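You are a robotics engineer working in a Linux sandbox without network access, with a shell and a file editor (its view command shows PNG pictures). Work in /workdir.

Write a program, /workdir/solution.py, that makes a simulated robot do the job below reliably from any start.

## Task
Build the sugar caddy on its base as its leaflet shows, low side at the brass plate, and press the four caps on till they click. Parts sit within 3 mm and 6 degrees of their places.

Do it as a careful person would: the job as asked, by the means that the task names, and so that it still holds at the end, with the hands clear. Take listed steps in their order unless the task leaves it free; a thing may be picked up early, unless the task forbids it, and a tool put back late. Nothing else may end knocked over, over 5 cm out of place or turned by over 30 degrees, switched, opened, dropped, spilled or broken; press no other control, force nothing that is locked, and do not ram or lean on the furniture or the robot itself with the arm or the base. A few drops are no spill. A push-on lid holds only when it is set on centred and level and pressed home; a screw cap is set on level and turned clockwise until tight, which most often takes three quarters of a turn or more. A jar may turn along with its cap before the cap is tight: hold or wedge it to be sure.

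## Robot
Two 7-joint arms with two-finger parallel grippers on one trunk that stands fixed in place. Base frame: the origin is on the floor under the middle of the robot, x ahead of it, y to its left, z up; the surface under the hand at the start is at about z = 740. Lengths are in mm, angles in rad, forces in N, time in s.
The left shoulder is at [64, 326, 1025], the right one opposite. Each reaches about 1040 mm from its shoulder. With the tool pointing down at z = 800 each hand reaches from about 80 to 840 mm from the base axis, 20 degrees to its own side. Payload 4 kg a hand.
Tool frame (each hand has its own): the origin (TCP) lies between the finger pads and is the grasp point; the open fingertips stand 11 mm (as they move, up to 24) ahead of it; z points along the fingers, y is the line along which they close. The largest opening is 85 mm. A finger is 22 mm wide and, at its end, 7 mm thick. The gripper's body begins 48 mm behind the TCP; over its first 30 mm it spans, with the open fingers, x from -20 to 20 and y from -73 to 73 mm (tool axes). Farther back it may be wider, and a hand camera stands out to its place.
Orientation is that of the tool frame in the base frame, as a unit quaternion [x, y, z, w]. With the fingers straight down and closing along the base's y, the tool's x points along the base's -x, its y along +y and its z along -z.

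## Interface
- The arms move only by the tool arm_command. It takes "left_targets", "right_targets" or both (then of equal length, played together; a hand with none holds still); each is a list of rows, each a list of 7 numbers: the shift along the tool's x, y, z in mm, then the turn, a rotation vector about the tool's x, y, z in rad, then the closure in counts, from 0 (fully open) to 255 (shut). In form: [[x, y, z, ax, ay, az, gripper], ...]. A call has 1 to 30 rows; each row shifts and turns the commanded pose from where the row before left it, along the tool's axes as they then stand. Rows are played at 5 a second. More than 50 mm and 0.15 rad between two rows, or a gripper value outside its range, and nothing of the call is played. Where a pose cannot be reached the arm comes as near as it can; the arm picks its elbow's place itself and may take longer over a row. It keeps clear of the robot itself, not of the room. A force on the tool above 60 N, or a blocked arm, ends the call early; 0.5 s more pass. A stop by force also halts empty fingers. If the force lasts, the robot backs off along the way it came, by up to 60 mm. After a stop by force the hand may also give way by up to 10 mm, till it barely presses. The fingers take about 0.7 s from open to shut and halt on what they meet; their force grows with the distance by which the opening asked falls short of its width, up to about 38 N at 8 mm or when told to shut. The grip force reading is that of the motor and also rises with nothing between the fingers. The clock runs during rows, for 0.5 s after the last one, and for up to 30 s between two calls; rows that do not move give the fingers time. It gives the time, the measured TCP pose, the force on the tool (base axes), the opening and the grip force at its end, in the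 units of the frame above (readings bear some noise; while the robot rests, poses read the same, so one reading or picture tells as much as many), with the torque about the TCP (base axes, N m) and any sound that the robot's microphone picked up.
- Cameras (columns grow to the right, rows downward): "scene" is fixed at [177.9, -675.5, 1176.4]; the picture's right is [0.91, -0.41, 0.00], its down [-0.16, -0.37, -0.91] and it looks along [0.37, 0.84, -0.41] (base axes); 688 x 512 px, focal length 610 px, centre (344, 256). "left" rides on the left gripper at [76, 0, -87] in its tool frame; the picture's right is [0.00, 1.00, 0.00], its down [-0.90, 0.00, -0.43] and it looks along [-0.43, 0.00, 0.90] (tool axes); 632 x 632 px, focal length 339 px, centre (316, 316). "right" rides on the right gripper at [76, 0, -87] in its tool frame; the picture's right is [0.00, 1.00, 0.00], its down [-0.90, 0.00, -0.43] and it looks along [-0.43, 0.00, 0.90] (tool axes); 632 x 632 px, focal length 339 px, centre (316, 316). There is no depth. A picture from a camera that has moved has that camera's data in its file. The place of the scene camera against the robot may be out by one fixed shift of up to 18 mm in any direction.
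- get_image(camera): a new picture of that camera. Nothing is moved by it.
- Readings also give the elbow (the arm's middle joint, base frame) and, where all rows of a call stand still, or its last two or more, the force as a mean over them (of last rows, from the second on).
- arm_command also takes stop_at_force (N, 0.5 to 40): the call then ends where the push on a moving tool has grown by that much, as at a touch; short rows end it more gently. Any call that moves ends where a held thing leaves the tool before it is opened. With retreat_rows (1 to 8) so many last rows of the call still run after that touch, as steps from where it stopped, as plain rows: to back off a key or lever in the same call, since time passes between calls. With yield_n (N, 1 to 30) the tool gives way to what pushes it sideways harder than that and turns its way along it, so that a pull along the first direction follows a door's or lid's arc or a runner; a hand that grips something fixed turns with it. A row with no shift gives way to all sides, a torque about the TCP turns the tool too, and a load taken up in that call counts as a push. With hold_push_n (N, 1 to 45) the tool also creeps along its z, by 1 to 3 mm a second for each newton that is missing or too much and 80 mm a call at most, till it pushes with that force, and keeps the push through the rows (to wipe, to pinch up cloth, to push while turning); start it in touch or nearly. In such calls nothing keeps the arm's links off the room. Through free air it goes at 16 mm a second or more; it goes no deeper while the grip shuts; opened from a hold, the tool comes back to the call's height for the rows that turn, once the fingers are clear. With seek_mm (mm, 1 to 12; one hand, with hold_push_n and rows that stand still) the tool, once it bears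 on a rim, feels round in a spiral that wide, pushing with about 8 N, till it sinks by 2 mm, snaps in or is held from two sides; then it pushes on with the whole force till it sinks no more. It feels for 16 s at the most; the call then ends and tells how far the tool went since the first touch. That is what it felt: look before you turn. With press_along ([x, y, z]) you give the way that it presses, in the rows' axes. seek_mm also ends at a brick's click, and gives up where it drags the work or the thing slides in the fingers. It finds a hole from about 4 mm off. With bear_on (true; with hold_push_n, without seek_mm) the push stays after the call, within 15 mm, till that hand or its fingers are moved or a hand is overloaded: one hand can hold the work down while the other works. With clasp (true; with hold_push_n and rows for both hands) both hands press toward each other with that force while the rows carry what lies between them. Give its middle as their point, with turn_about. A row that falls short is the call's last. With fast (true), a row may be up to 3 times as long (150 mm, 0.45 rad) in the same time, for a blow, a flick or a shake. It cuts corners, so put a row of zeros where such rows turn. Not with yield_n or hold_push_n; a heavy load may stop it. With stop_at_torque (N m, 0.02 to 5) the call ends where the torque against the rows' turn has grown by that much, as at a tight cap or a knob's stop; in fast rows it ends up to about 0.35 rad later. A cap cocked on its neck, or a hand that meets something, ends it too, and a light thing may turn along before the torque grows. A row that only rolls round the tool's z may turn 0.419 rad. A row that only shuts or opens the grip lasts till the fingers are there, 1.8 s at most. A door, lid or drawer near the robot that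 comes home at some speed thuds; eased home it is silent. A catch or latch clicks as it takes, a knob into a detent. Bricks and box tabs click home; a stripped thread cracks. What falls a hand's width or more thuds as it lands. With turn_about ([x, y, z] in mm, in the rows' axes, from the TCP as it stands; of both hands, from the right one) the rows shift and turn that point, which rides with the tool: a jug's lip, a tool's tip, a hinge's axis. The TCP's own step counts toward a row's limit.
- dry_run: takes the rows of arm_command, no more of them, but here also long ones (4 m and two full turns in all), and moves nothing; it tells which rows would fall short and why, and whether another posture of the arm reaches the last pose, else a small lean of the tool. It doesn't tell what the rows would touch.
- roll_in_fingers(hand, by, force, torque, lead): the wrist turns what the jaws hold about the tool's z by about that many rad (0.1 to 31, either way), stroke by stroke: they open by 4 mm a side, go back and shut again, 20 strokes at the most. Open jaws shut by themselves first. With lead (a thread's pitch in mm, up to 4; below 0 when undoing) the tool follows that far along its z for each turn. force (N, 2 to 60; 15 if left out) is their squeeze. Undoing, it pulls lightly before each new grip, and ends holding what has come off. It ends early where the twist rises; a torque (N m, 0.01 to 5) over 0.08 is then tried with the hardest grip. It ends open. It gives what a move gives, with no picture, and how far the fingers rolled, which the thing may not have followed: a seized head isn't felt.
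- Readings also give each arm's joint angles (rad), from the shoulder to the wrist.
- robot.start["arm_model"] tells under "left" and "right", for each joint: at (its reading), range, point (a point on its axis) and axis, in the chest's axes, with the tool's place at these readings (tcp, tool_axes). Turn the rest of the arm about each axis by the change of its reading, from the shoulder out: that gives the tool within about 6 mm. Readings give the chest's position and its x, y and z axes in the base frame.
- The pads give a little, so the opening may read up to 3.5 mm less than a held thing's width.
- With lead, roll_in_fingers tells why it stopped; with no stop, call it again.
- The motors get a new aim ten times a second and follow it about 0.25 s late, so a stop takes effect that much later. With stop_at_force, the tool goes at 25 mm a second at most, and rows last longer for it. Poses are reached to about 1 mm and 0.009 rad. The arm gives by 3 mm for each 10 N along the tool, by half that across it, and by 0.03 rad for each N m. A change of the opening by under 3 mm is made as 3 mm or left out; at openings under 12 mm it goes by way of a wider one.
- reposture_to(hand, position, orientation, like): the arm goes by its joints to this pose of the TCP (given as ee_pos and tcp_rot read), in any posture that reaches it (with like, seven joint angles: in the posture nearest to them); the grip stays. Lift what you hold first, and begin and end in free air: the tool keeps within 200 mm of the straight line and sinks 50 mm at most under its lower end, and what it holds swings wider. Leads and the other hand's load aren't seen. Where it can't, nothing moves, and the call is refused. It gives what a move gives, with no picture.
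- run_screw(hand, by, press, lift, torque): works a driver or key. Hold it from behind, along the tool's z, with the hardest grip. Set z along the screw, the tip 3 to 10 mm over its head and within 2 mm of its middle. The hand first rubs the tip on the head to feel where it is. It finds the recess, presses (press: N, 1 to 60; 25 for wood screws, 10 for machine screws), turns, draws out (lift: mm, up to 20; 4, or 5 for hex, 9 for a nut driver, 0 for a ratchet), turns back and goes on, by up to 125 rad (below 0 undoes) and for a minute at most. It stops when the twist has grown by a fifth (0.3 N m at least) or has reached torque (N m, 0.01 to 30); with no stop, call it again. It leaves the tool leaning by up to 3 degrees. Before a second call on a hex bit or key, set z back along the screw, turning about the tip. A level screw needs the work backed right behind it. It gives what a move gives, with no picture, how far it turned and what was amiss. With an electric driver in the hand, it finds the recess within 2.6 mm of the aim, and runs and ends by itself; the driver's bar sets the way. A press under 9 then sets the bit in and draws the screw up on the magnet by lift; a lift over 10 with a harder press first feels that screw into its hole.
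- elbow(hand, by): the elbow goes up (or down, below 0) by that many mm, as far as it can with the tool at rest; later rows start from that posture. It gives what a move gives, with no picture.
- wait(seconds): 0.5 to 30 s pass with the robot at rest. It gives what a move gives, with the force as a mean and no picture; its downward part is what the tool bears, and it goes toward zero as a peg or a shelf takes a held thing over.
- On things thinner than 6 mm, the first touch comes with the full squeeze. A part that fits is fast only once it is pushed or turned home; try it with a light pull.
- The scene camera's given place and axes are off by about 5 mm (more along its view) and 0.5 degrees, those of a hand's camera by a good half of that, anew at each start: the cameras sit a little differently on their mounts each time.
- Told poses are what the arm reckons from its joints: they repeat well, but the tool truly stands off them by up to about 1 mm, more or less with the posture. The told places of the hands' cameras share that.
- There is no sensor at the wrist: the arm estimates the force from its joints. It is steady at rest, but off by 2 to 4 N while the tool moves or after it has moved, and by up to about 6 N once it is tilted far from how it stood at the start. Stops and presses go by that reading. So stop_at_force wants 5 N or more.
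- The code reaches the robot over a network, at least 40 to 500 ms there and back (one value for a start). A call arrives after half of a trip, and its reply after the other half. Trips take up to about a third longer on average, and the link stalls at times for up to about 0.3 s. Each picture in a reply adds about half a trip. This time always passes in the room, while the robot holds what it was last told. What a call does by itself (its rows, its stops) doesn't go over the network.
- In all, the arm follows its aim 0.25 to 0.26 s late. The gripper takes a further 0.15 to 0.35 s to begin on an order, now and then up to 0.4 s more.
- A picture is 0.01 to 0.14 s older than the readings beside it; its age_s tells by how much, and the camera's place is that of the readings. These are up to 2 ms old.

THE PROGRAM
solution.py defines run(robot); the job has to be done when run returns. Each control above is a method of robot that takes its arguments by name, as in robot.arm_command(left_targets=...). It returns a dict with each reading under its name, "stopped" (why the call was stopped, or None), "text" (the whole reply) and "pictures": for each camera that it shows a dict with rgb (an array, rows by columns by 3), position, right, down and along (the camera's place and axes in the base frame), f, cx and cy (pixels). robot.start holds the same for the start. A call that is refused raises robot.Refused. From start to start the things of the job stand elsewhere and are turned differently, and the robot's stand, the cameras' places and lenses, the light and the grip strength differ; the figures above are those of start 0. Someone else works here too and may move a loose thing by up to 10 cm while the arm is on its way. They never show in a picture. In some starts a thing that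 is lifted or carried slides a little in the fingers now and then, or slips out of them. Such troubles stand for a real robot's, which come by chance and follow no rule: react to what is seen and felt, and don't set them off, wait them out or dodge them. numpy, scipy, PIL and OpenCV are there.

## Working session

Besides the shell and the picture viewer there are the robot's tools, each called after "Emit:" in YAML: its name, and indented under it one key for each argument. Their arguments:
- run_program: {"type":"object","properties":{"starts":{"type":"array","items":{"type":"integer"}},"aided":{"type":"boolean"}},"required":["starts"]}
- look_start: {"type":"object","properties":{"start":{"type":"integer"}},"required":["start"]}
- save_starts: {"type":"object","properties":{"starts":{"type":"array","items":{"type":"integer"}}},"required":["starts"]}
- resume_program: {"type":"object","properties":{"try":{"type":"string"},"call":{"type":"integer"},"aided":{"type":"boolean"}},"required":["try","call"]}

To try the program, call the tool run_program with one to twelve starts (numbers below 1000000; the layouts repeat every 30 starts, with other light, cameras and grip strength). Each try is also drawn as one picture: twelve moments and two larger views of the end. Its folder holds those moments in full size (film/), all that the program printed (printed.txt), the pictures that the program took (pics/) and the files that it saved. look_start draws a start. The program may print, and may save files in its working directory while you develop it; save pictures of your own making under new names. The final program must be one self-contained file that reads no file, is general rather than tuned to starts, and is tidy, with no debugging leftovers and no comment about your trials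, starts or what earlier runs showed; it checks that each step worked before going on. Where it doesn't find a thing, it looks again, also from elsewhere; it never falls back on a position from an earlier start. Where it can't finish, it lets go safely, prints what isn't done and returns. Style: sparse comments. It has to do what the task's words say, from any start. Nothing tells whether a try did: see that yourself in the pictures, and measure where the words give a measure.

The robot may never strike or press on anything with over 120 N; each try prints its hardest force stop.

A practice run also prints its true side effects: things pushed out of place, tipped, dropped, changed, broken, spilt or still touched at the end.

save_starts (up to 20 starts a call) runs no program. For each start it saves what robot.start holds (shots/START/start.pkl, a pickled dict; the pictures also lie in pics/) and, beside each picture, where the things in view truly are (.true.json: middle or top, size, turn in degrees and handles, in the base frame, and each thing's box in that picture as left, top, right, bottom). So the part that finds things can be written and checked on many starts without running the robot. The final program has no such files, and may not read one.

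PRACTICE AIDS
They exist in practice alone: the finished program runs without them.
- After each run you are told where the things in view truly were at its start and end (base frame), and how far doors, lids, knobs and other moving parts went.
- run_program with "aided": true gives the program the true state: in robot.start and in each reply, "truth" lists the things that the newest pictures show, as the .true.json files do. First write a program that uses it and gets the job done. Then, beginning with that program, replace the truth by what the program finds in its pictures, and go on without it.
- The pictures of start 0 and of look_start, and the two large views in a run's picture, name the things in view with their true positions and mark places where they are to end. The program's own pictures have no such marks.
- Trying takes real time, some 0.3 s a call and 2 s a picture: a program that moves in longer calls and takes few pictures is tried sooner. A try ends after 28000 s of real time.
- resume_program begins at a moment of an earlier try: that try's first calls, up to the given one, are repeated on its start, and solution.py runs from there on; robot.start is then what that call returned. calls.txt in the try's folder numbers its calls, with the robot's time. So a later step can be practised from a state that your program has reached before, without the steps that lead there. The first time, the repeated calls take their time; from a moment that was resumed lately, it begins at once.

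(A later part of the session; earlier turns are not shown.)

```bash
cd /workdir; sed -n 258,530p src/80_job.py
```

```text
            body.T = levelled(body.T, floor)
        self.add_loose(body)
        return True

    def find_plate(self):
        """Looks at the long face nearer the robot, and turns the base's frame so that the plate is at its -y."""
        if self.base.T[0, 1] < 0:
            self.base.T = self.base.T @ shift(yaw=PI)
        for hand, along in itertools.product(self.nearest_hands, (0, 70, -70)):
            view = self.look_from(hand, [camera_over(apply(self.base.T, (along, -out, 265)), way * PI / 2, 0.15)
                                         for out in (215, 185) for way in (-hand.sign, hand.sign)])
            if view:
                self.see_caddy(view, ROUGH)
                contrast = plate_contrast(view, self.base.T, self.loose)
                note("plate", contrast)  # DEV
                if contrast is not None and not 0.03 < contrast < 0.08:
                    self.base.T = self.base.T @ shift(yaw=PI * (contrast < 0.05))
                    return
        raise Setback("the brass plate was not seen")

    # ------------------------------------------------------------ close looks

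    def see_caddy(self, view, sigma):
        if sigma is ROUGH:
            move_bodies(self.caddy, levelled(self.base.T, TABLE + BASE_THICK) @ inv(self.base.T))
        before = self.base.T
        fit = fit_edges([view], self.caddy, self.scene, before, sigma)
        note("caddy", fit.support, fit.count, fit.move)  # DEV
        if fit.support < 0.6:
            move_bodies(self.caddy, before @ inv(self.base.T))
            raise Setback("the base is not where it was")

    def overview(self, hand):
        """Locates the caddy, and each post in its socket, from above."""
        heading, tilt, (x, y) = heading_of(hand.T), tilt_of(hand.T), self.base.T[:2, 3]
        lead = 40 - 230 * np.tan(0.44 - tilt) if tilt > 0.1 else -20
        T = camera_over((x + lead * np.cos(heading), y + lead * np.sin(heading), TABLE + 325), heading, tilt)
        view = self.look_from(hand, [shift(*(share * (hand.T - T)[:2, 3])) @ T for share in (0, 0.3, 0.6, 1)])
        if view is None:
            raise Setback("the caddy cannot be looked at")
        self.see_caddy(view, ROUGH)
        for post in self.posts:
            before = post.T
            fit = fit_edges([view], [post], self.scene, before, (0.4, 0.4, 0.01, 1e-4, 1e-4, 0.01), search=False)
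            if fit.count < 60 or fit.support < 0.55:
                post.T = before
        return view

    def see_load(self, hand, view, sideways, upward, tipping=0.004):
        """Measures how the part sits in the fingers; it may have slid down since it was gripped."""
        part, grasp, tried = hand.load, inv(hand.first_hold), []
        for slide in (0, 15) if upward > 2 and part.name != "cap" else (0,):
            part.T = view.tool @ hand.first_hold @ shift(z=-slide)
            pivot = part.T @ shift(*grasp[:3, 3], heading_of(grasp))
            fit = fit_edges([view], [part], self.scene, pivot, (sideways, 0.3, upward, 0.002, tipping, 0.002))
            note("load", slide, fit.support, fit.count, fit.move)  # DEV
            tried.append((fit.support - slide / 300, part.T))
        part.T = max(tried, key=lambda t: t[0])[1]
        hand.hold = inv(view.tool) @ part.T

    # ------------------------------------------------------------ handling

    def pick(self, plan):
        hand, part = plan.hand, plan.part
        others = [body for body in self.scene if body is not part]
        if hand_gap(part.T @ plan.grasp, hand_points(open_width(part.name)), others) < 0.3:
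            part.fallen = True
            raise Rethink(f"there is no room round the {part.name}")
        hand.grip(open_width(part.name))
        depth = top_of(part.name) - apply(plan.grasp, (0, 0, 24))[2]
        if not self.travel(hand, shift(z=depth + 55) @ part.T @ plan.grasp, part.T @ plan.grasp):
            raise Setback(f"the {part.name} is out of reach")
        for rise in (depth + 20, depth + 12):
            view, before = hand.look(), part.T
            if "post" in part.name:
                support = fit_post([view], part, self.scene)
            else:
                loose, turn = (5, 0.001) if part.name == "cap" else (2, 0.008)
                support = best_fit([view], [part], self.scene, [before], (loose, loose, 0.6, 0.002, 0.002, turn))
            note("see", support, untwist(inv(before) @ part.T))  # DEV
            if support < 0.62:
                self.loose.remove(part)
                self.lost_at = before[:2, 3]
                raise Setback(f"the {part.name} is not where it was")
            part.T = levelled(part.T, before[2, 3])
            if part.name == "cap" and right_way_up([view], part, self.scene) < -0.3:
                part.T, part.fallen = part.T @ turned_over("cap"), True
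                raise Rethink("a cap lies upside down")
            if abs(wrap(yaw_of(part.T) - yaw_of(before))) > 0.5:
                raise Rethink(f"the {part.name} faces another way")
            self.check(hand, hand.line(shift(z=rise) @ part.T @ plan.grasp, step=12 if rise > depth + 15 else 4))
        T = part.T @ plan.grasp
        self.check(hand, hand.line(T, step=5, stop_at_force=9))
        hand.grip(0)
        note("gripped", part.name, hand.opening, hand.force, untwist(inv(T) @ hand.T))  # DEV
        self.loose.remove(part)
        if not hand.feels(width_of(part.name)):
            raise Setback(f"the {part.name} is not between the fingers")
        view = hand.look()
        hand.take(part, inv(plan.grasp) @ shift(z=T[2, 3] - hand.T[2, 3]), width_of(part.name))
        self.see_load(hand, view, 1.0, 0.3)
        hand.first_hold = hand.hold
        self.check(hand, hand.line(shift(z=SKIM) @ hand.T, step=8))

    def aim(self, plan):
        """The part's place on the base; boards and caps go where their posts really stand."""
        T = self.base.T @ plan.place
        if "board" in plan.part.name:
            grooves = np.vstack([apply(inv(T) @ post.T, [(11.5, 0, 60), (0, 11.5, 60)]) for post in self.posts])
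            a, b = sorted(grooves[np.argsort(abs(grooves[:, 1]))[:2]], key=lambda p: p[0])
            return T @ shift(*(a + b)[:2] / 2, 0, np.arctan2(*(b - a)[1::-1]))
        if plan.part.name == "cap":
            post = min(self.posts, key=lambda body: norm(body.T[:2, 3] - T[:2, 3]))
            return shift(*(apply(post.T, (0, 0, top_of(post.name))) - T[:3, 3])) @ T
        return T

    def align(self, plan, height, sideways):
        """Brings the part straight above its place, as the hand's camera sees the two."""
        hand, part = plan.hand, plan.part
        self.check(hand, hand.line(shift(z=height) @ self.aim(plan) @ inv(hand.hold), step=6))
        play = 0.5 if part.name == "cap" else 0.35 if "divider" in part.name else 0.25
        slack = np.array([play, play, 2.5, 0.007, 0.007, play / part.shape.high[0]])
        for turn in range(7):
            view = hand.look()
            self.see_caddy(view, CLOSE)
            self.see_load(hand, view, sideways, 4)
            goal = shift(z=height) @ self.aim(plan)
            move = np.r_[goal[:3, 3] - part.T[:3, 3], untwist(goal @ inv(part.T))[3:]]
            note("align", move)  # DEV
            move *= abs(move) > slack * (1 + 0.2 * turn)
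            if not move.any():
                break
            hand.trim(part.T[:3, 3], move * (0.8, 0.8, 1, 1, 1, 0.9))

    def insert(self, plan, entry):
        hand, part = plan.hand, plan.part
        T, thin = self.aim(plan) @ inv(hand.hold), width_of(part.name) == THICK
        if not self.travel(hand, shift(z=entry + (25 if thin else SKIM)) @ T, T):
            raise Setback(f"the place of the {part.name} is out of reach")
        for sideways in (0.15 if thin else 0.5, 1.0, 2.0):
            view = hand.look()
            self.see_caddy(view, ROUGH)
            self.see_load(hand, view, sideways, 4)
            self.align(plan, entry + (8 if thin else 4), sideways)
            seat = self.aim(plan)[2, 3]
            hand.line(shift(z=seat - 1.5 - part.T[2, 3]) @ hand.T, step=2.5, stop_at_force=7)
            left = part.T[2, 3] - seat
            note("down", left, hand.force)  # DEV
            self.check_load(hand)
            if left < min(entry / 2, 9):
                return
            hand.line(shift(z=entry + 15 - left) @ hand.T, step=4)
            if thin:
                self.see_load(hand, hand.look(), 2, 8, 0.1)
                if part.T[2, 2] < np.cos(0.025):
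                    raise Setback(f"the {part.name} caught on an edge and tipped in the fingers")
        raise Setback(f"the {part.name} does not go in")

    def release(self, hand):
        part, hand.load = hand.load, None
        hand.grip(open_width(part.name))
        hand.line(shift(z=45) @ hand.T, step=10)

    def set_down(self, hand, T):
        """Stands the held part on the table or in its rack; False if that is out of reach."""
        part = hand.load
        if not self.travel(hand, shift(z=SKIM) @ T @ inv(hand.hold), shift(z=8) @ T @ inv(hand.hold)):
            return False
        if width_of(part.name) == THICK:
            view, rack = hand.look(), min(self.racks, key=lambda body: norm(body.T[:3, 3] - T[:3, 3]))
            probe = Body("rack", rack.shape, rack.T)
            fit_edges([view], [probe], [b for b in self.scene if b is not rack], T, (1, 1, 0.5, 0.001, 0.001, 0.005))
            self.see_load(hand, view, 2, 4, 0.03)
            T = levelled(probe.T @ inv(rack.T) @ T, RACK_FLOOR)
            hand.line(shift(z=20) @ T @ inv(hand.hold), step=5)
        goal = T @ inv(hand.hold)
        goal = shift(z=max(-4, TABLE + 1.5 - apply(goal, hand_points(hand.opening))[:, 2].min())) @ goal
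        hand.line(goal, step=2.5, stop_at_force=7)
        self.check_load(hand)
        note("set down", part.T[:3, 3] - T[:3, 3], hand.force)  # DEV
        if hand.T[2, 3] > goal[2, 3] + (10 if width_of(part.name) == THICK else 18):
            raise Setback(f"the {part.name} cannot be put down")
        self.release(hand)
        part.T, part.fallen = T, False
        self.loose.append(part)
        return True

    def bear_on(self, hand, T, force):
        """Sets shut fingers down at T and presses harder and harder, up to the force or a click."""
        hand.line(shift(z=-4) @ T, step=2.5, stop_at_force=6)
        while not hand.hears("snap", "click") and hand.force[2] < force and abs(hand.T[2, 3] - T[2, 3]) < 8:
            if hand.line(shift(z=-3.5) @ hand.T)["stopped"]:
                break
        note("pressed", hand.heard, hand.force, hand.T[:3, 3] - T[:3, 3])  # DEV

    def press(self, hand, part, force):
        """Presses on top of a fitted part; returns how much too high the fingers found it."""
        top = apply(part.T, (0, 0, part.shape.high[2] if "post" in part.name else top_of(part.name)))
        T = min((tips_on(top, heading_of(hand.T), tilt) for tilt in (0, tilt_of(hand.T))),
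                key=lambda T: max(hand.strain(T), 0.5))
        hand.grip(0)
        above = shift(z=12) @ T
        if norm((hand.T - T)[:2, 3]) > 30 and not self.travel(hand, shift(z=50) @ T):
            raise Setback(f"the top of the {part.name} is out of reach")
        self.check(hand, hand.line(above, step=8))
        self.bear_on(hand, T, force)
        high = hand.T[2, 3] - T[2, 3]
        hand.line(shift(z=50 + 0.7 * hand.force[2]) @ hand.T, step=10)
        hand.grip(open_width("cap"))
        return high

    def tug(self, hand, T, cap):
        """Grips the cap at T and pulls till it pops off or slides out of the fingers."""
        hand.line(T, step=5, stop_at_force=9)
        hand.grip(0)
        hold = inv(hand.T) @ cap.T
        for _ in range(14):
            reply = hand.line(shift(z=4) @ hand.T)
            note("pulling", hand.T[:3, 3], hand.force, hand.opening)  # DEV
            if hand.hears("pop"):
                hand.take(cap, hold, width_of("cap"))
                return True
            if reply["stopped"] or hand.T[2, 3] > T[2, 3] + 12:
                break
        hand.grip(open_width("cap"))
        return False

    def pull_off(self, cap):
        """Takes a cap off its short post; the other hand keeps the post down by way of the front board."""
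        others = [body for body in self.scene if body is not cap]
        for puller, A, holder, B in pulling_plans(self.hands, cap, self.base.T, others, self.rack_x)[:12]:
            back = shift(yaw=heading_of(B)) @ (-1, 0, 0, 0)
            near, far = (shift(*(back[:3] * out + (0, 0, up))) @ B for out, up in ((25, 25), (150, 120)))
            puller.grip(open_width("cap"))
            holder.grip(0)
            if self.travel(puller, shift(z=60) @ A) and self.drive(holder, far):
                break
        else:
            raise Setback("the cap cannot be pulled off")
        note("pull", puller.side, heading_of(A), heading_of(B), tilt_of(B), B[:3, 3])  # DEV
        before = cap.T
        fit_edges([puller.look()], [cap], self.scene, before, (1.5, 1.5, 0.5, 0.001, 0.001, 0.001))
        note("see", (cap.T - before)[:3, 3])  # DEV
        A = shift(*(cap.T - before)[:3, 3]) @ A
        self.check(puller, puller.line(A, step=5, stop_at_force=9))
        self.check(holder, holder.line(near, step=25, stop_at_force=12))
        self.check(holder, holder.line(shift(z=8) @ B, step=6, stop_at_force=12))
        puller.heard = holder.heard = ""
        self.bear_on(holder, B, 42)
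        if self.tug(puller, A, cap) or self.tug(puller, shift(z=-PULL_DEEPER) @ A, cap):
            self.built.remove(cap)
            cap.clicked = False
        holder.line(shift(z=0.7 * holder.force[2] + 5) @ holder.T, step=10)
        holder.play(between(holder.T, near, step=12) + between(near, far, step=25))
        self.check(puller, puller.line(shift(z=45) @ puller.T, step=10))
        if not puller.load:
            raise Setback("the cap did not come off")

    # ------------------------------------------------------------ the steps

    def plans(self, parts, places, base):
        """The ways to bring a part to a place, with those that have failed before put last."""
        ways = plans(self.hands, parts, places, base, self.scene, self.rack_x)
        for plan, other in itertools.product(ways, self.failed):
            plan.cost += 4 * plan.resembles(other)
        return sorted(ways, key=lambda plan: plan.cost)

    def open_steps(self):
        """The leaflet's steps that still have free places."""
        taken = [(body.name, body.place[:3, 3]) for body in self.built]
        steps = [(name, [T for T in places if not any(name == kind and norm(T[:3, 3] - p) < 1 for kind, p in taken)],
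                  entry) for name, places, entry in STEPS]
        return [step for step in steps if step[1]]
```

```bash
cd /workdir; cat src/10_head.py src/20_shapes.py src/30_kit.py src/40_view.py
```

```text
"""Builds the sugar caddy. Lengths in mm, angles in rad, poses as 4x4 matrices in the base frame."""
import contextlib
import functools
import itertools

import cv2
import numpy as np
from scipy import ndimage
from scipy.optimize import least_squares
from scipy.spatial import cKDTree
from scipy.spatial.transform import Rotation

PI = np.pi


# ---------------------------------------------------------------- poses

def pose(p=(0, 0, 0), rot=(0, 0, 0)):
    T = np.eye(4)
    T[:3, :3] = Rotation.from_rotvec(np.array(rot, float)).as_matrix()
    T[:3, 3] = p
    return T


def shift(x=0.0, y=0.0, z=0.0, yaw=0.0):
    return pose((x, y, z), (0, 0, yaw))


def twist(v):
    return pose(v[:3], v[3:])


def untwist(T):
    return np.r_[T[:3, 3], Rotation.from_matrix(T[:3, :3]).as_rotvec()]


def inv(T):
    out = np.eye(4)
    out[:3, :3] = T[:3, :3].T
    out[:3, 3] = -T[:3, :3].T @ T[:3, 3]
    return out


def apply(T, X):
    return np.asarray(X, float) @ T[:3, :3].T + T[:3, 3]


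def yaw_of(T):
    return np.arctan2(T[1, 0], T[0, 0])


def levelled(T, z):
    return shift(T[0, 3], T[1, 3], z, yaw_of(T))


def wrap(a):
    return (a + PI) % (2 * PI) - PI


def norm(v):
    return np.linalg.norm(v, axis=-1)


def cross2(a, b):
    return a[..., 0] * b[..., 1] - a[..., 1] * b[..., 0]


# ---------------------------------------------------------------- shapes

class Shape:
    """A union of prisms (rings, low, high) along one axis, with sample points on its creases."""

    def __init__(self, prisms, axis=2, step=2.0, plain=()):
        self.order = [0, 1, 2] if axis == 2 else [0, 2, 1] if axis == 1 else [1, 2, 0]
        self.prisms = []
        edges = []
        for k, (rings, lo, hi) in enumerate(list(prisms) + list(plain)):
            a = np.vstack(rings).astype(float)
            b = np.vstack([np.roll(r, -1, axis=0) for r in rings]).astype(float)
            self.prisms.append((a, b, lo, hi))
            if k < len(prisms):
                for p, q in zip(a, b):
                    edges += [((*p, lo), (*q, lo)), ((*p, hi), (*q, hi)), ((*p, lo), (*p, hi))]
        back = np.argsort(self.order)
        self.corners = np.vstack([np.c_[a, np.full(len(a), h)] for a, _, lo, hi in self.prisms
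                                  for h in (lo, hi)])[:, back]
        self.low, self.high = self.corners.min(0), self.corners.max(0)
        self.points = self.dirs = self.out = np.zeros((0, 3))
        self.convex = np.zeros(0, bool)
        if edges:
            self.sample(np.array(edges)[..., back], step)

    def sample(self, edges, step):
        points, dirs = [], []
        for p, q in edges:
            length = norm(q - p)
            if length > 3.5:
                n = max(1, int((length - 2.4) / step + 0.5))
                s = 1.2 + (np.arange(n) + 0.5) * (length - 2.4) / n
                points.append(p + s[:, None] * (q - p) / length)
                dirs.append(np.tile((q - p) / length, (n, 1)))
        points, dirs = np.vstack(points), np.vstack(dirs)
        u = np.cross(dirs, (0.31, 0.53, 0.79))
        u /= norm(u)[:, None]
        a = np.arange(24)[:, None, None] * PI / 12
        around = np.cos(a) * u + np.sin(a) * np.cross(dirs, u)
        solid = self.contains((points + 0.2 * around).reshape(-1, 3)).reshape(24, -1)
        share = solid.mean(0)
        keep = (abs(share - 0.5) > 0.1) & (share < 0.95)
        out = -(around * solid[..., None]).sum(0)[keep]
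        self.points, self.dirs = points[keep], dirs[keep]
        self.out, self.convex = out / norm(out)[:, None], share[keep] < 0.5

    @staticmethod
    def in_rings(a, b, p):
        x, y = p[:, :1], p[:, 1:2]
        spans = (a[:, 1] > y) != (b[:, 1] > y)
        at = a[:, 0] + (y - a[:, 1]) * (b[:, 0] - a[:, 0]) / (b[:, 1] - a[:, 1] + 1e-12)
        return (spans & (x < at)).sum(1) % 2 == 1

    def contains(self, X):
        X = X[:, self.order]
        inside = np.zeros(len(X), bool)
        for a, b, lo, hi in self.prisms:
            inside |= (X[:, 2] > lo) & (X[:, 2] < hi) & self.in_rings(a, b, X)
        return inside

    def distance(self, X):
        """How far each point lies outside the shape."""
        X, least = X[:, self.order], np.inf
        for a, b, lo, hi in self.prisms:
            w, e = X[:, None, :2] - a, b - a
            flat = norm(w - ((w * e).sum(-1) / (e * e).sum(-1)).clip(0, 1)[..., None] * e).min(1)
            along = np.maximum(np.maximum(lo - X[:, 2], X[:, 2] - hi), 0)
            least = np.minimum(least, np.hypot(flat * ~self.in_rings(a, b, X), along))
        return least

    def hides(self, eye, X):
        """Which lines of sight from eye to X pass through the shape."""
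        d = X - eye + 1e-9
        t = (np.array([self.low, self.high])[:, None] - eye) / d
        near = np.flatnonzero(np.maximum(t.min(0).max(1), 0) < np.minimum(t.max(0).min(1), 1))
        eye, d = eye[self.order], d[near][:, self.order]
        hit = np.zeros(len(X), bool)
        for a, b, lo, hi in self.prisms if len(near) else ():
            t = np.sort((np.array([lo, hi]) - eye[2]) / d[:, 2:], axis=1).clip(0, 1)
            p, r = eye[:2] + t[:, :1] * d[:, :2], (t[:, 1:] - t[:, :1]) * d[:, :2]
            w, e = a - p[:, None], b - a
            den = cross2(r[:, None], e) + 1e-12
            s, u = cross2(w, e) / den, cross2(w, r[:, None]) / den
            cuts = ((s >= 0) & (s <= 1) & (u >= 0) & (u <= 1)).any(1)
            hit[near] |= (t[:, 1] > t[:, 0]) & (cuts | self.in_rings(a, b, p))
        return hit

    def outline(self, eye):
        """Sample points, their directions and their outward directions."""
        return self.points - self.out * self.convex[:, None] * ROUNDING, self.dirs, self.out


class Turned(Shape):
    """A convex solid of revolution, given as (radius, height) pairs; its only edge is its silhouette."""

    def __init__(self, profile):
        radius, height = np.max(profile, axis=0)
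        super().__init__([], plain=[([circle(radius - 1.5, 16)], 1, height - 2)])
        self.corners = np.vstack([np.c_[circle(r, 120), np.full(120, z)] for r, z in profile])
        self.low, self.high = self.corners.min(0), self.corners.max(0)

    def distance(self, X):
        return np.hypot(np.maximum(norm(X[:, :2]) - self.high[0], 0),
                        np.maximum(abs(X[:, 2] - self.high[2] / 2) - self.high[2] / 2, 0))

    def outline(self, eye):
        ahead = (self.low + self.high) / 2 - eye
        ahead /= norm(ahead)
        u = np.cross(ahead, (0.79, 0.53, 0.31))
        across = np.array([u, np.cross(ahead, u)]) / norm(u)
        rays, out = self.corners - eye, circle(1, 60) @ across
        outermost = (rays @ out.T / (rays @ ahead)[:, None]).argmax(0)
        return self.corners[outermost], np.cross(ahead, out), out


def box(x0, x1, y0, y1):
    return np.array([(x0, y0), (x1, y0), (x1, y1), (x0, y1)], float)


def circle(r, n=12):
    a = np.arange(n) * 2 * PI / n
    return r * np.c_[np.cos(a), np.sin(a)]


# ---------------------------------------------------------------- the kit

TABLE, ROUNDING = 740.0, 0.15
HALF_X, HALF_Y = 118.0, 78.0
SOCKET, SOCKET_DEPTH, BASE_THICK = 29.2, 12.0, 20.0
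NOTCH_X, NOTCH_Y, SLOT, THICK = 39.3, 26.0, 10.2, 9.0
RACK_FLOOR, RACK_PITCH = TABLE + 12, 48.0


def base_shape():
    rim, h = box(-140, 140, -100, 100), SOCKET / 2
    holes = [box(x - h, x + h, y - h, y + h) for x in (-HALF_X, HALF_X) for y in (-HALF_Y, HALF_Y)]
    return Shape([([rim], -BASE_THICK, -SOCKET_DEPTH), ([rim] + holes, -SOCKET_DEPTH, 0)], step=3.0)


def rack_shape():
    ribs = [box(-50, 50, y - 5.6, y + 5.6) for k in range(4) for y in (RACK_PITCH * k - 11.1, RACK_PITCH * k + 11.1)]
    return Shape([([box(-55, 55, -22, 166)], -12, 0), (ribs, 0, 10)], step=6.0)


def post_shape(height):
    g = SLOT / 2
    grooved = [(-14, -14), (14, -14), (14, -g), (9, -g), (9, g), (14, g), (14, 14),
               (g, 14), (g, 9), (-g, 9), (-g, 14), (-14, 14)]
    return Shape([([box(-14, 14, -14, 14)], 0, SOCKET_DEPTH), ([np.array(grooved)], SOCKET_DEPTH, height)],
                 step=1.5, plain=[([circle(4.6)], height, height + 8.5)])


def top_line(half, height, slope, notches, floor):
    """A board's top edge from +x to -x, with chamfered notches."""
    g, c = SLOT / 2, 1.5
    line = [(half, height + slope * half)]
    for x in notches:
        line += [(x + g + c, height + slope * (x + g + c)), (x + g, height + slope * (x + g) - c), (x + g, floor),
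                 (x - g, floor), (x - g, height + slope * (x - g) - c), (x - g - c, height + slope * (x - g - c))]
    return line + [(-half, height - slope * half)]


def foot_line(half, slots=(), depth=0.0):
    """A board's lower edge from -x to +x, with chamfered corners and slots."""
    g, c = SLOT / 2, 2.0
    line = [(-half, c), (c - half, 0)]
    for x in slots:
        line += [(x - g - c, 0), (x - g, c), (x - g, depth), (x + g, depth), (x + g, c), (x + g + c, 0)]
    return line + [(half - c, 0), (half, c)]


def board(outline):
    return Shape([([np.array(outline, float)], -THICK / 2, THICK / 2)], axis=1)


SLOPE = 32 / (2 * HALF_Y)
SHAPES = {
    "base": base_shape(),
    "rack": rack_shape(),
    "short post": post_shape(64.0),
    "tall post": post_shape(96.0),
    "cap": Turned([(14, 0), (14.7, 1), (14.7, 9), (13.5, 12), (10, 14)]),
    "front board": board(foot_line(108.5) + top_line(108.5, 46, 0, (NOTCH_X, -NOTCH_X), 32)),
    "back board": board(foot_line(108.5) + top_line(108.5, 78, 0, (NOTCH_X, -NOTCH_X), 64)),
    "end board": board(foot_line(68.5) + top_line(68.5, 62, SLOPE, (NOTCH_Y, -NOTCH_Y), 36)),
    "long divider": board([(-122.5, 36), (-112.5, 36)] + foot_line(112.5) + [(112.5, 36), (122.5, 36)]
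                          + top_line(122.5, 50, 0, (NOTCH_X, -NOTCH_X), 25)),
    "sloped divider": board([(-82.5, 32), (-72.5, 32)] + foot_line(72.5, (-NOTCH_Y, NOTCH_Y), 25)
                            + [(72.5, 61), (82.5, 61)] + top_line(82.5, 62, SLOPE, (), 0)),
}
RACKS = (("long divider", "back board", "long divider", "front board"),
         ("sloped divider", "end board", "sloped divider", "end board"))


def width_of(name):
    return 30.0 if name == "cap" else 28.0 if "post" in name else THICK


def top_of(name, x=0.0):
    """The height of a part's top, dowel aside, at x along it."""
    if name in ("end board", "sloped divider"):
        return 62 + SLOPE * x
    return {"short post": 64.0, "tall post": 96.0}.get(name, SHAPES[name].high[2])


def corners(z_front, z_back, sides):
    """Poses at the base's corners, turned so that a post's grooves face its neighbours."""
    yaws = {(-1, -1): 0, (1, -1): PI / 2, (1, 1): PI, (-1, 1): -PI / 2}
    return [shift(x * HALF_X, y * HALF_Y, z_back if y > 0 else z_front, yaw)
            for (x, y), yaw in yaws.items() if y in sides]


# The leaflet's steps: a part, its places on the base (the plate is at -y), and the height at which it enters.
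STEPS = (
    ("short post", corners(-SOCKET_DEPTH, -SOCKET_DEPTH, [-1]), SOCKET_DEPTH),
    ("tall post", corners(-SOCKET_DEPTH, -SOCKET_DEPTH, [1]), SOCKET_DEPTH),
    ("front board", [shift(y=-HALF_Y)], 52),
    ("back board", [shift(y=HALF_Y)], 84),
    ("end board", [shift(x=x, yaw=PI / 2) for x in (-HALF_X, HALF_X)], 84),
    ("long divider", [shift(y=y) for y in (-NOTCH_Y, NOTCH_Y)], 70),
    ("sloped divider", [shift(x=x, yaw=PI / 2) for x in (-NOTCH_X, NOTCH_X)], 78),
    ("cap", corners(52, 84, [-1, 1]), 8),
)

# ---------------------------------------------------------------- pictures and edge fitting

class Body:
    def __init__(self, name, shape, T=None):
        self.name, self.shape, self.T = name, shape, T
        self.place = None
        self.checked = self.clicked = self.for_tall_post = self.fallen = False


def gaps(X, bodies, limit):
    """Each point's distance from the nearest of the bodies, up to the limit."""
    least = np.full(len(X), float(limit))
    for body in bodies:
        q = apply(inv(body.T), X)
        near = np.flatnonzero(((q > body.shape.low - limit) & (q < body.shape.high + limit)).all(1))
        if len(near):
            least[near] = np.minimum(least[near], body.shape.distance(q[near]))
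    return least


class View:
    """One picture with its camera pose; `blocked` marks the pixels that the gripper covers."""

    def __init__(self, picture, T, blocked=None):
        self.T, self.f = T, picture["f"]
        self.centre = np.array([picture["cx"], picture["cy"]]) - 0.5
        self.rgb = picture["rgb"]
        self.smooth = cv2.GaussianBlur(self.rgb.astype(np.float32), (0, 0), 0.7)
        self.size = np.array(self.rgb.shape[1::-1])
        self.blocked = np.zeros(self.rgb.shape[:2], bool) if blocked is None else blocked
        self.masks = None

    def project(self, X):
        q = apply(inv(self.T), X)
        return q[..., :2] / np.maximum(q[..., 2:], 1e-3) * self.f + self.centre

    def on_plane(self, uv, z):
        ray = np.concatenate([(uv - self.centre) / self.f, np.ones_like(uv[..., :1])], -1) @ self.T[:3, :3].T
        return self.T[:3, 3] + ray * (z - self.T[2, 3]) / ray[..., 2:]

    def shows(self, uv, margin=3):
        ok = ((uv > margin) & (uv < self.size - 1 - margin)).all(-1)
        i = np.where(ok[..., None], uv, 0).round().astype(int)
        return ok & ~self.blocked[i[..., 1], i[..., 0]]

    def read(self, uv, image=None):
        image = self.smooth if image is None else image
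        flat = np.clip(uv, -10, 2000).reshape(-1, 2).astype(np.float32)
        n = len(flat)
        grid = np.concatenate([flat, np.zeros((-n % 512 + 512, 2), np.float32)]).reshape(-1, 512, 2)
        out = cv2.remap(image, grid, None, cv2.INTER_LINEAR, borderMode=cv2.BORDER_REPLICATE)
        return out.reshape(-1, *image.shape[2:])[:n].reshape(uv.shape[:-1] + image.shape[2:])

    def clear(self, X, scene):
        """Which points are in the picture and not hidden by a body of the scene."""
        ok = self.shows(self.project(X))
        for body in scene:
            back, i = inv(body.T), np.flatnonzero(ok)
            ok[i] = ~body.shape.hides(apply(back, self.T[:3, 3]), apply(back, X[i]))
        return ok

    def edges(self, bodies, scene):
        """The visible edge samples of the bodies: points, pixels, image normals."""
        found = []
        for body in bodies:
            X, d, out = body.shape.outline(apply(inv(body.T), self.T[:3, 3]))
            R = body.T[:3, :3]
            found.append((apply(body.T, X), d @ R.T, out @ R.T))
        X, d, out = (np.vstack(v) for v in zip(*found))
        ok = self.clear(X + 0.45 * out, list(bodies) + [b for b in scene if b not in bodies])
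        X, d = X[ok], d[ok]
        uv = self.project(X)
        along = self.project(X + 0.5 * d) - uv
        ok = norm(along) > 0.15 * self.f * 0.5 / norm(X - self.T[:3, 3])
        along = along[ok] / norm(along[ok])[:, None]
        return X[ok], uv[ok], along[:, ::-1] * (-1, 1)

    def profiles(self, uv, normal, reach):
        """Edge strength along each normal, every half pixel, and the brightness there."""
        s = np.arange(-2 * reach - 1, 2 * reach + 2) * 0.5
        along = normal[:, ::-1] * (1, -1)
        line = uv[:, None] + s[:, None] * normal[:, None]
        colour = sum(self.read(line + k * along[:, None]) for k in (-1.5, 0, 1.5)) / 3
        slope = norm(colour[:, 2:] - colour[:, :-2])
        return slope * self.shows(line[:, 1:-1], 1), colour[:, 1:-1].mean(-1)

    def jacobian(self, X, normal, pivot):
        """Pixels along the normal for each unit of twist in the pivot's frame."""
        q = apply(inv(self.T), X)
        g = np.c_[normal, -(normal * q[:, :2]).sum(1) / q[:, 2]] * (self.f / q[:, 2:])
        g = g @ self.T[:3, :3].T @ pivot[:3, :3]
        return np.c_[g, np.cross(apply(inv(pivot), X), g)]


class Fit:
    def __init__(self, move, support, count, info):
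        self.move, self.support, self.count, self.info = move, support, count, info


def edge_weight(slope, light):
    c = slope / (light + 25)
    return c * c / (c * c + 0.035 ** 2)


def move_bodies(bodies, M):
    for body in bodies:
        body.T = twist(untwist(M @ body.T))


def search_edges(views, bodies, scene, pivot, sigma):
    """The twist within about 2.5 sigma that lays the most edge samples on picture edges."""
    rows, reach = [], 24
    for view in views:
        X, uv, normal = view.edges(bodies, scene)
        pick = slice(None, None, 1 + len(X) * len(views) // 500)
        slope, light = view.profiles(uv[pick], normal[pick], reach)
        ridge = slope >= ndimage.maximum_filter1d(slope, 3, axis=1)
        rows.append((view.jacobian(X[pick], normal[pick], pivot), edge_weight(slope, light) * ridge))
    J, score = (np.vstack(v) for v in zip(*rows))
    if len(J) < 8:
        return np.zeros(6)
    rng, index = np.random.default_rng(0), np.arange(len(J))
    best, spread = np.zeros((1, 6)), np.array(sigma, float)
    widest = np.sqrt(((J * spread) ** 2).sum(1).mean())
    for level in range(6):
        blur = max(0.8, 0.3 * widest * 0.55 ** level)
        k = np.arange(-int(6 * blur), int(6 * blur) + 1) * 0.5
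        soft = ndimage.grey_dilation(np.log(score + 1e-3), structure=-0.5 * (k[None] / blur) ** 2, mode="nearest")
        soft = np.exp(soft)
        trial = np.repeat(best, 2400 // len(best), 0)
        trial = np.vstack([best, trial + rng.normal(size=trial.shape) * spread])
        at = (2 * (trial @ J.T + reach)).round().clip(0, 4 * reach).astype(int)
        value = soft[index, at].mean(1) - 0.004 * ((trial / sigma) ** 2).sum(1)
        best = trial[np.argsort(-value)[:40 if level < 3 else 8]]
        spread = spread * 0.45
    return best[0]


def fit_edges(views, bodies, scene, pivot, sigma, search=True):
    """Moves the bodies as one onto the pictures' edges; sigma is the prior in the pivot's axes."""
    sigma = np.array(sigma, float)
    total = search_edges(views, bodies, scene, pivot, sigma) if search else np.zeros(6)
    move_bodies(bodies, pivot @ twist(total) @ inv(pivot))
    support, count, info = 0.0, 0, np.zeros((6, 6))
    for widths in ((2.0, 1.5, 1.2), (1.2, 1.0, 0.8), (0.8, 0.7, 0.7)):
        rows = []
        for view in views:
            X, uv, normal = view.edges(bodies, scene)
            slope, light = view.profiles(uv, normal, 5)
            a, b, c = slope[:, :-2], slope[:, 1:-1], slope[:, 2:]
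            at = np.arange(-9, 10) * 0.5 + 0.25 * (c - a) / np.maximum(2 * b - a - c, 1e-6)
            weight = edge_weight(b, light[:, 1:-1]) * ((b > a) & (b >= c) & (a > 0) & (c > 0))
            rows.append((view.jacobian(X, normal, pivot @ twist(total)), at.clip(-9, 9), weight,
                         uncrowded(uv, normal)))
        J, at, weight, alone = (np.concatenate(v) for v in zip(*rows))
        if len(J) < 8:
            break
        step, index = np.zeros(6), np.arange(len(J))
        for width in widths * 2:
            miss = at - (J @ step)[:, None]
            vote = weight / (1 + (miss / width) ** 2) ** 2
            k = vote.argmax(1)
            w = vote[index, k] * alone
            info = J.T @ (J * w[:, None])
            step = np.linalg.solve(info + np.diag(sigma ** -2), J.T @ (w * at[index, k]) - total / sigma ** 2)
        near = (weight * (abs(miss) < 1.3)).max(1)
        support, count = float((near * alone).sum() / alone.sum()), len(J)
        before, total = twist(total), untwist(twist(total) @ twist(step))
        move_bodies(bodies, pivot @ twist(total) @ inv(before) @ inv(pivot))
    return Fit(total, support, count, info)


def uncrowded(uv, normal):
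    """A low weight for samples with another edge of the model running close beside them."""
    weight = np.ones(len(uv))
    if len(uv) > 1:
        i, j = cKDTree(uv).query_pairs(4.5, output_type="ndarray").T
        gap = abs(((uv[i] - uv[j]) * normal[i]).sum(1))
        close = (gap > 0.4) & (gap < 3.2) & (abs((normal[i] * normal[j]).sum(1)) > 0.8)
        weight[i[close]] = weight[j[close]] = 0.1
    return weight
```

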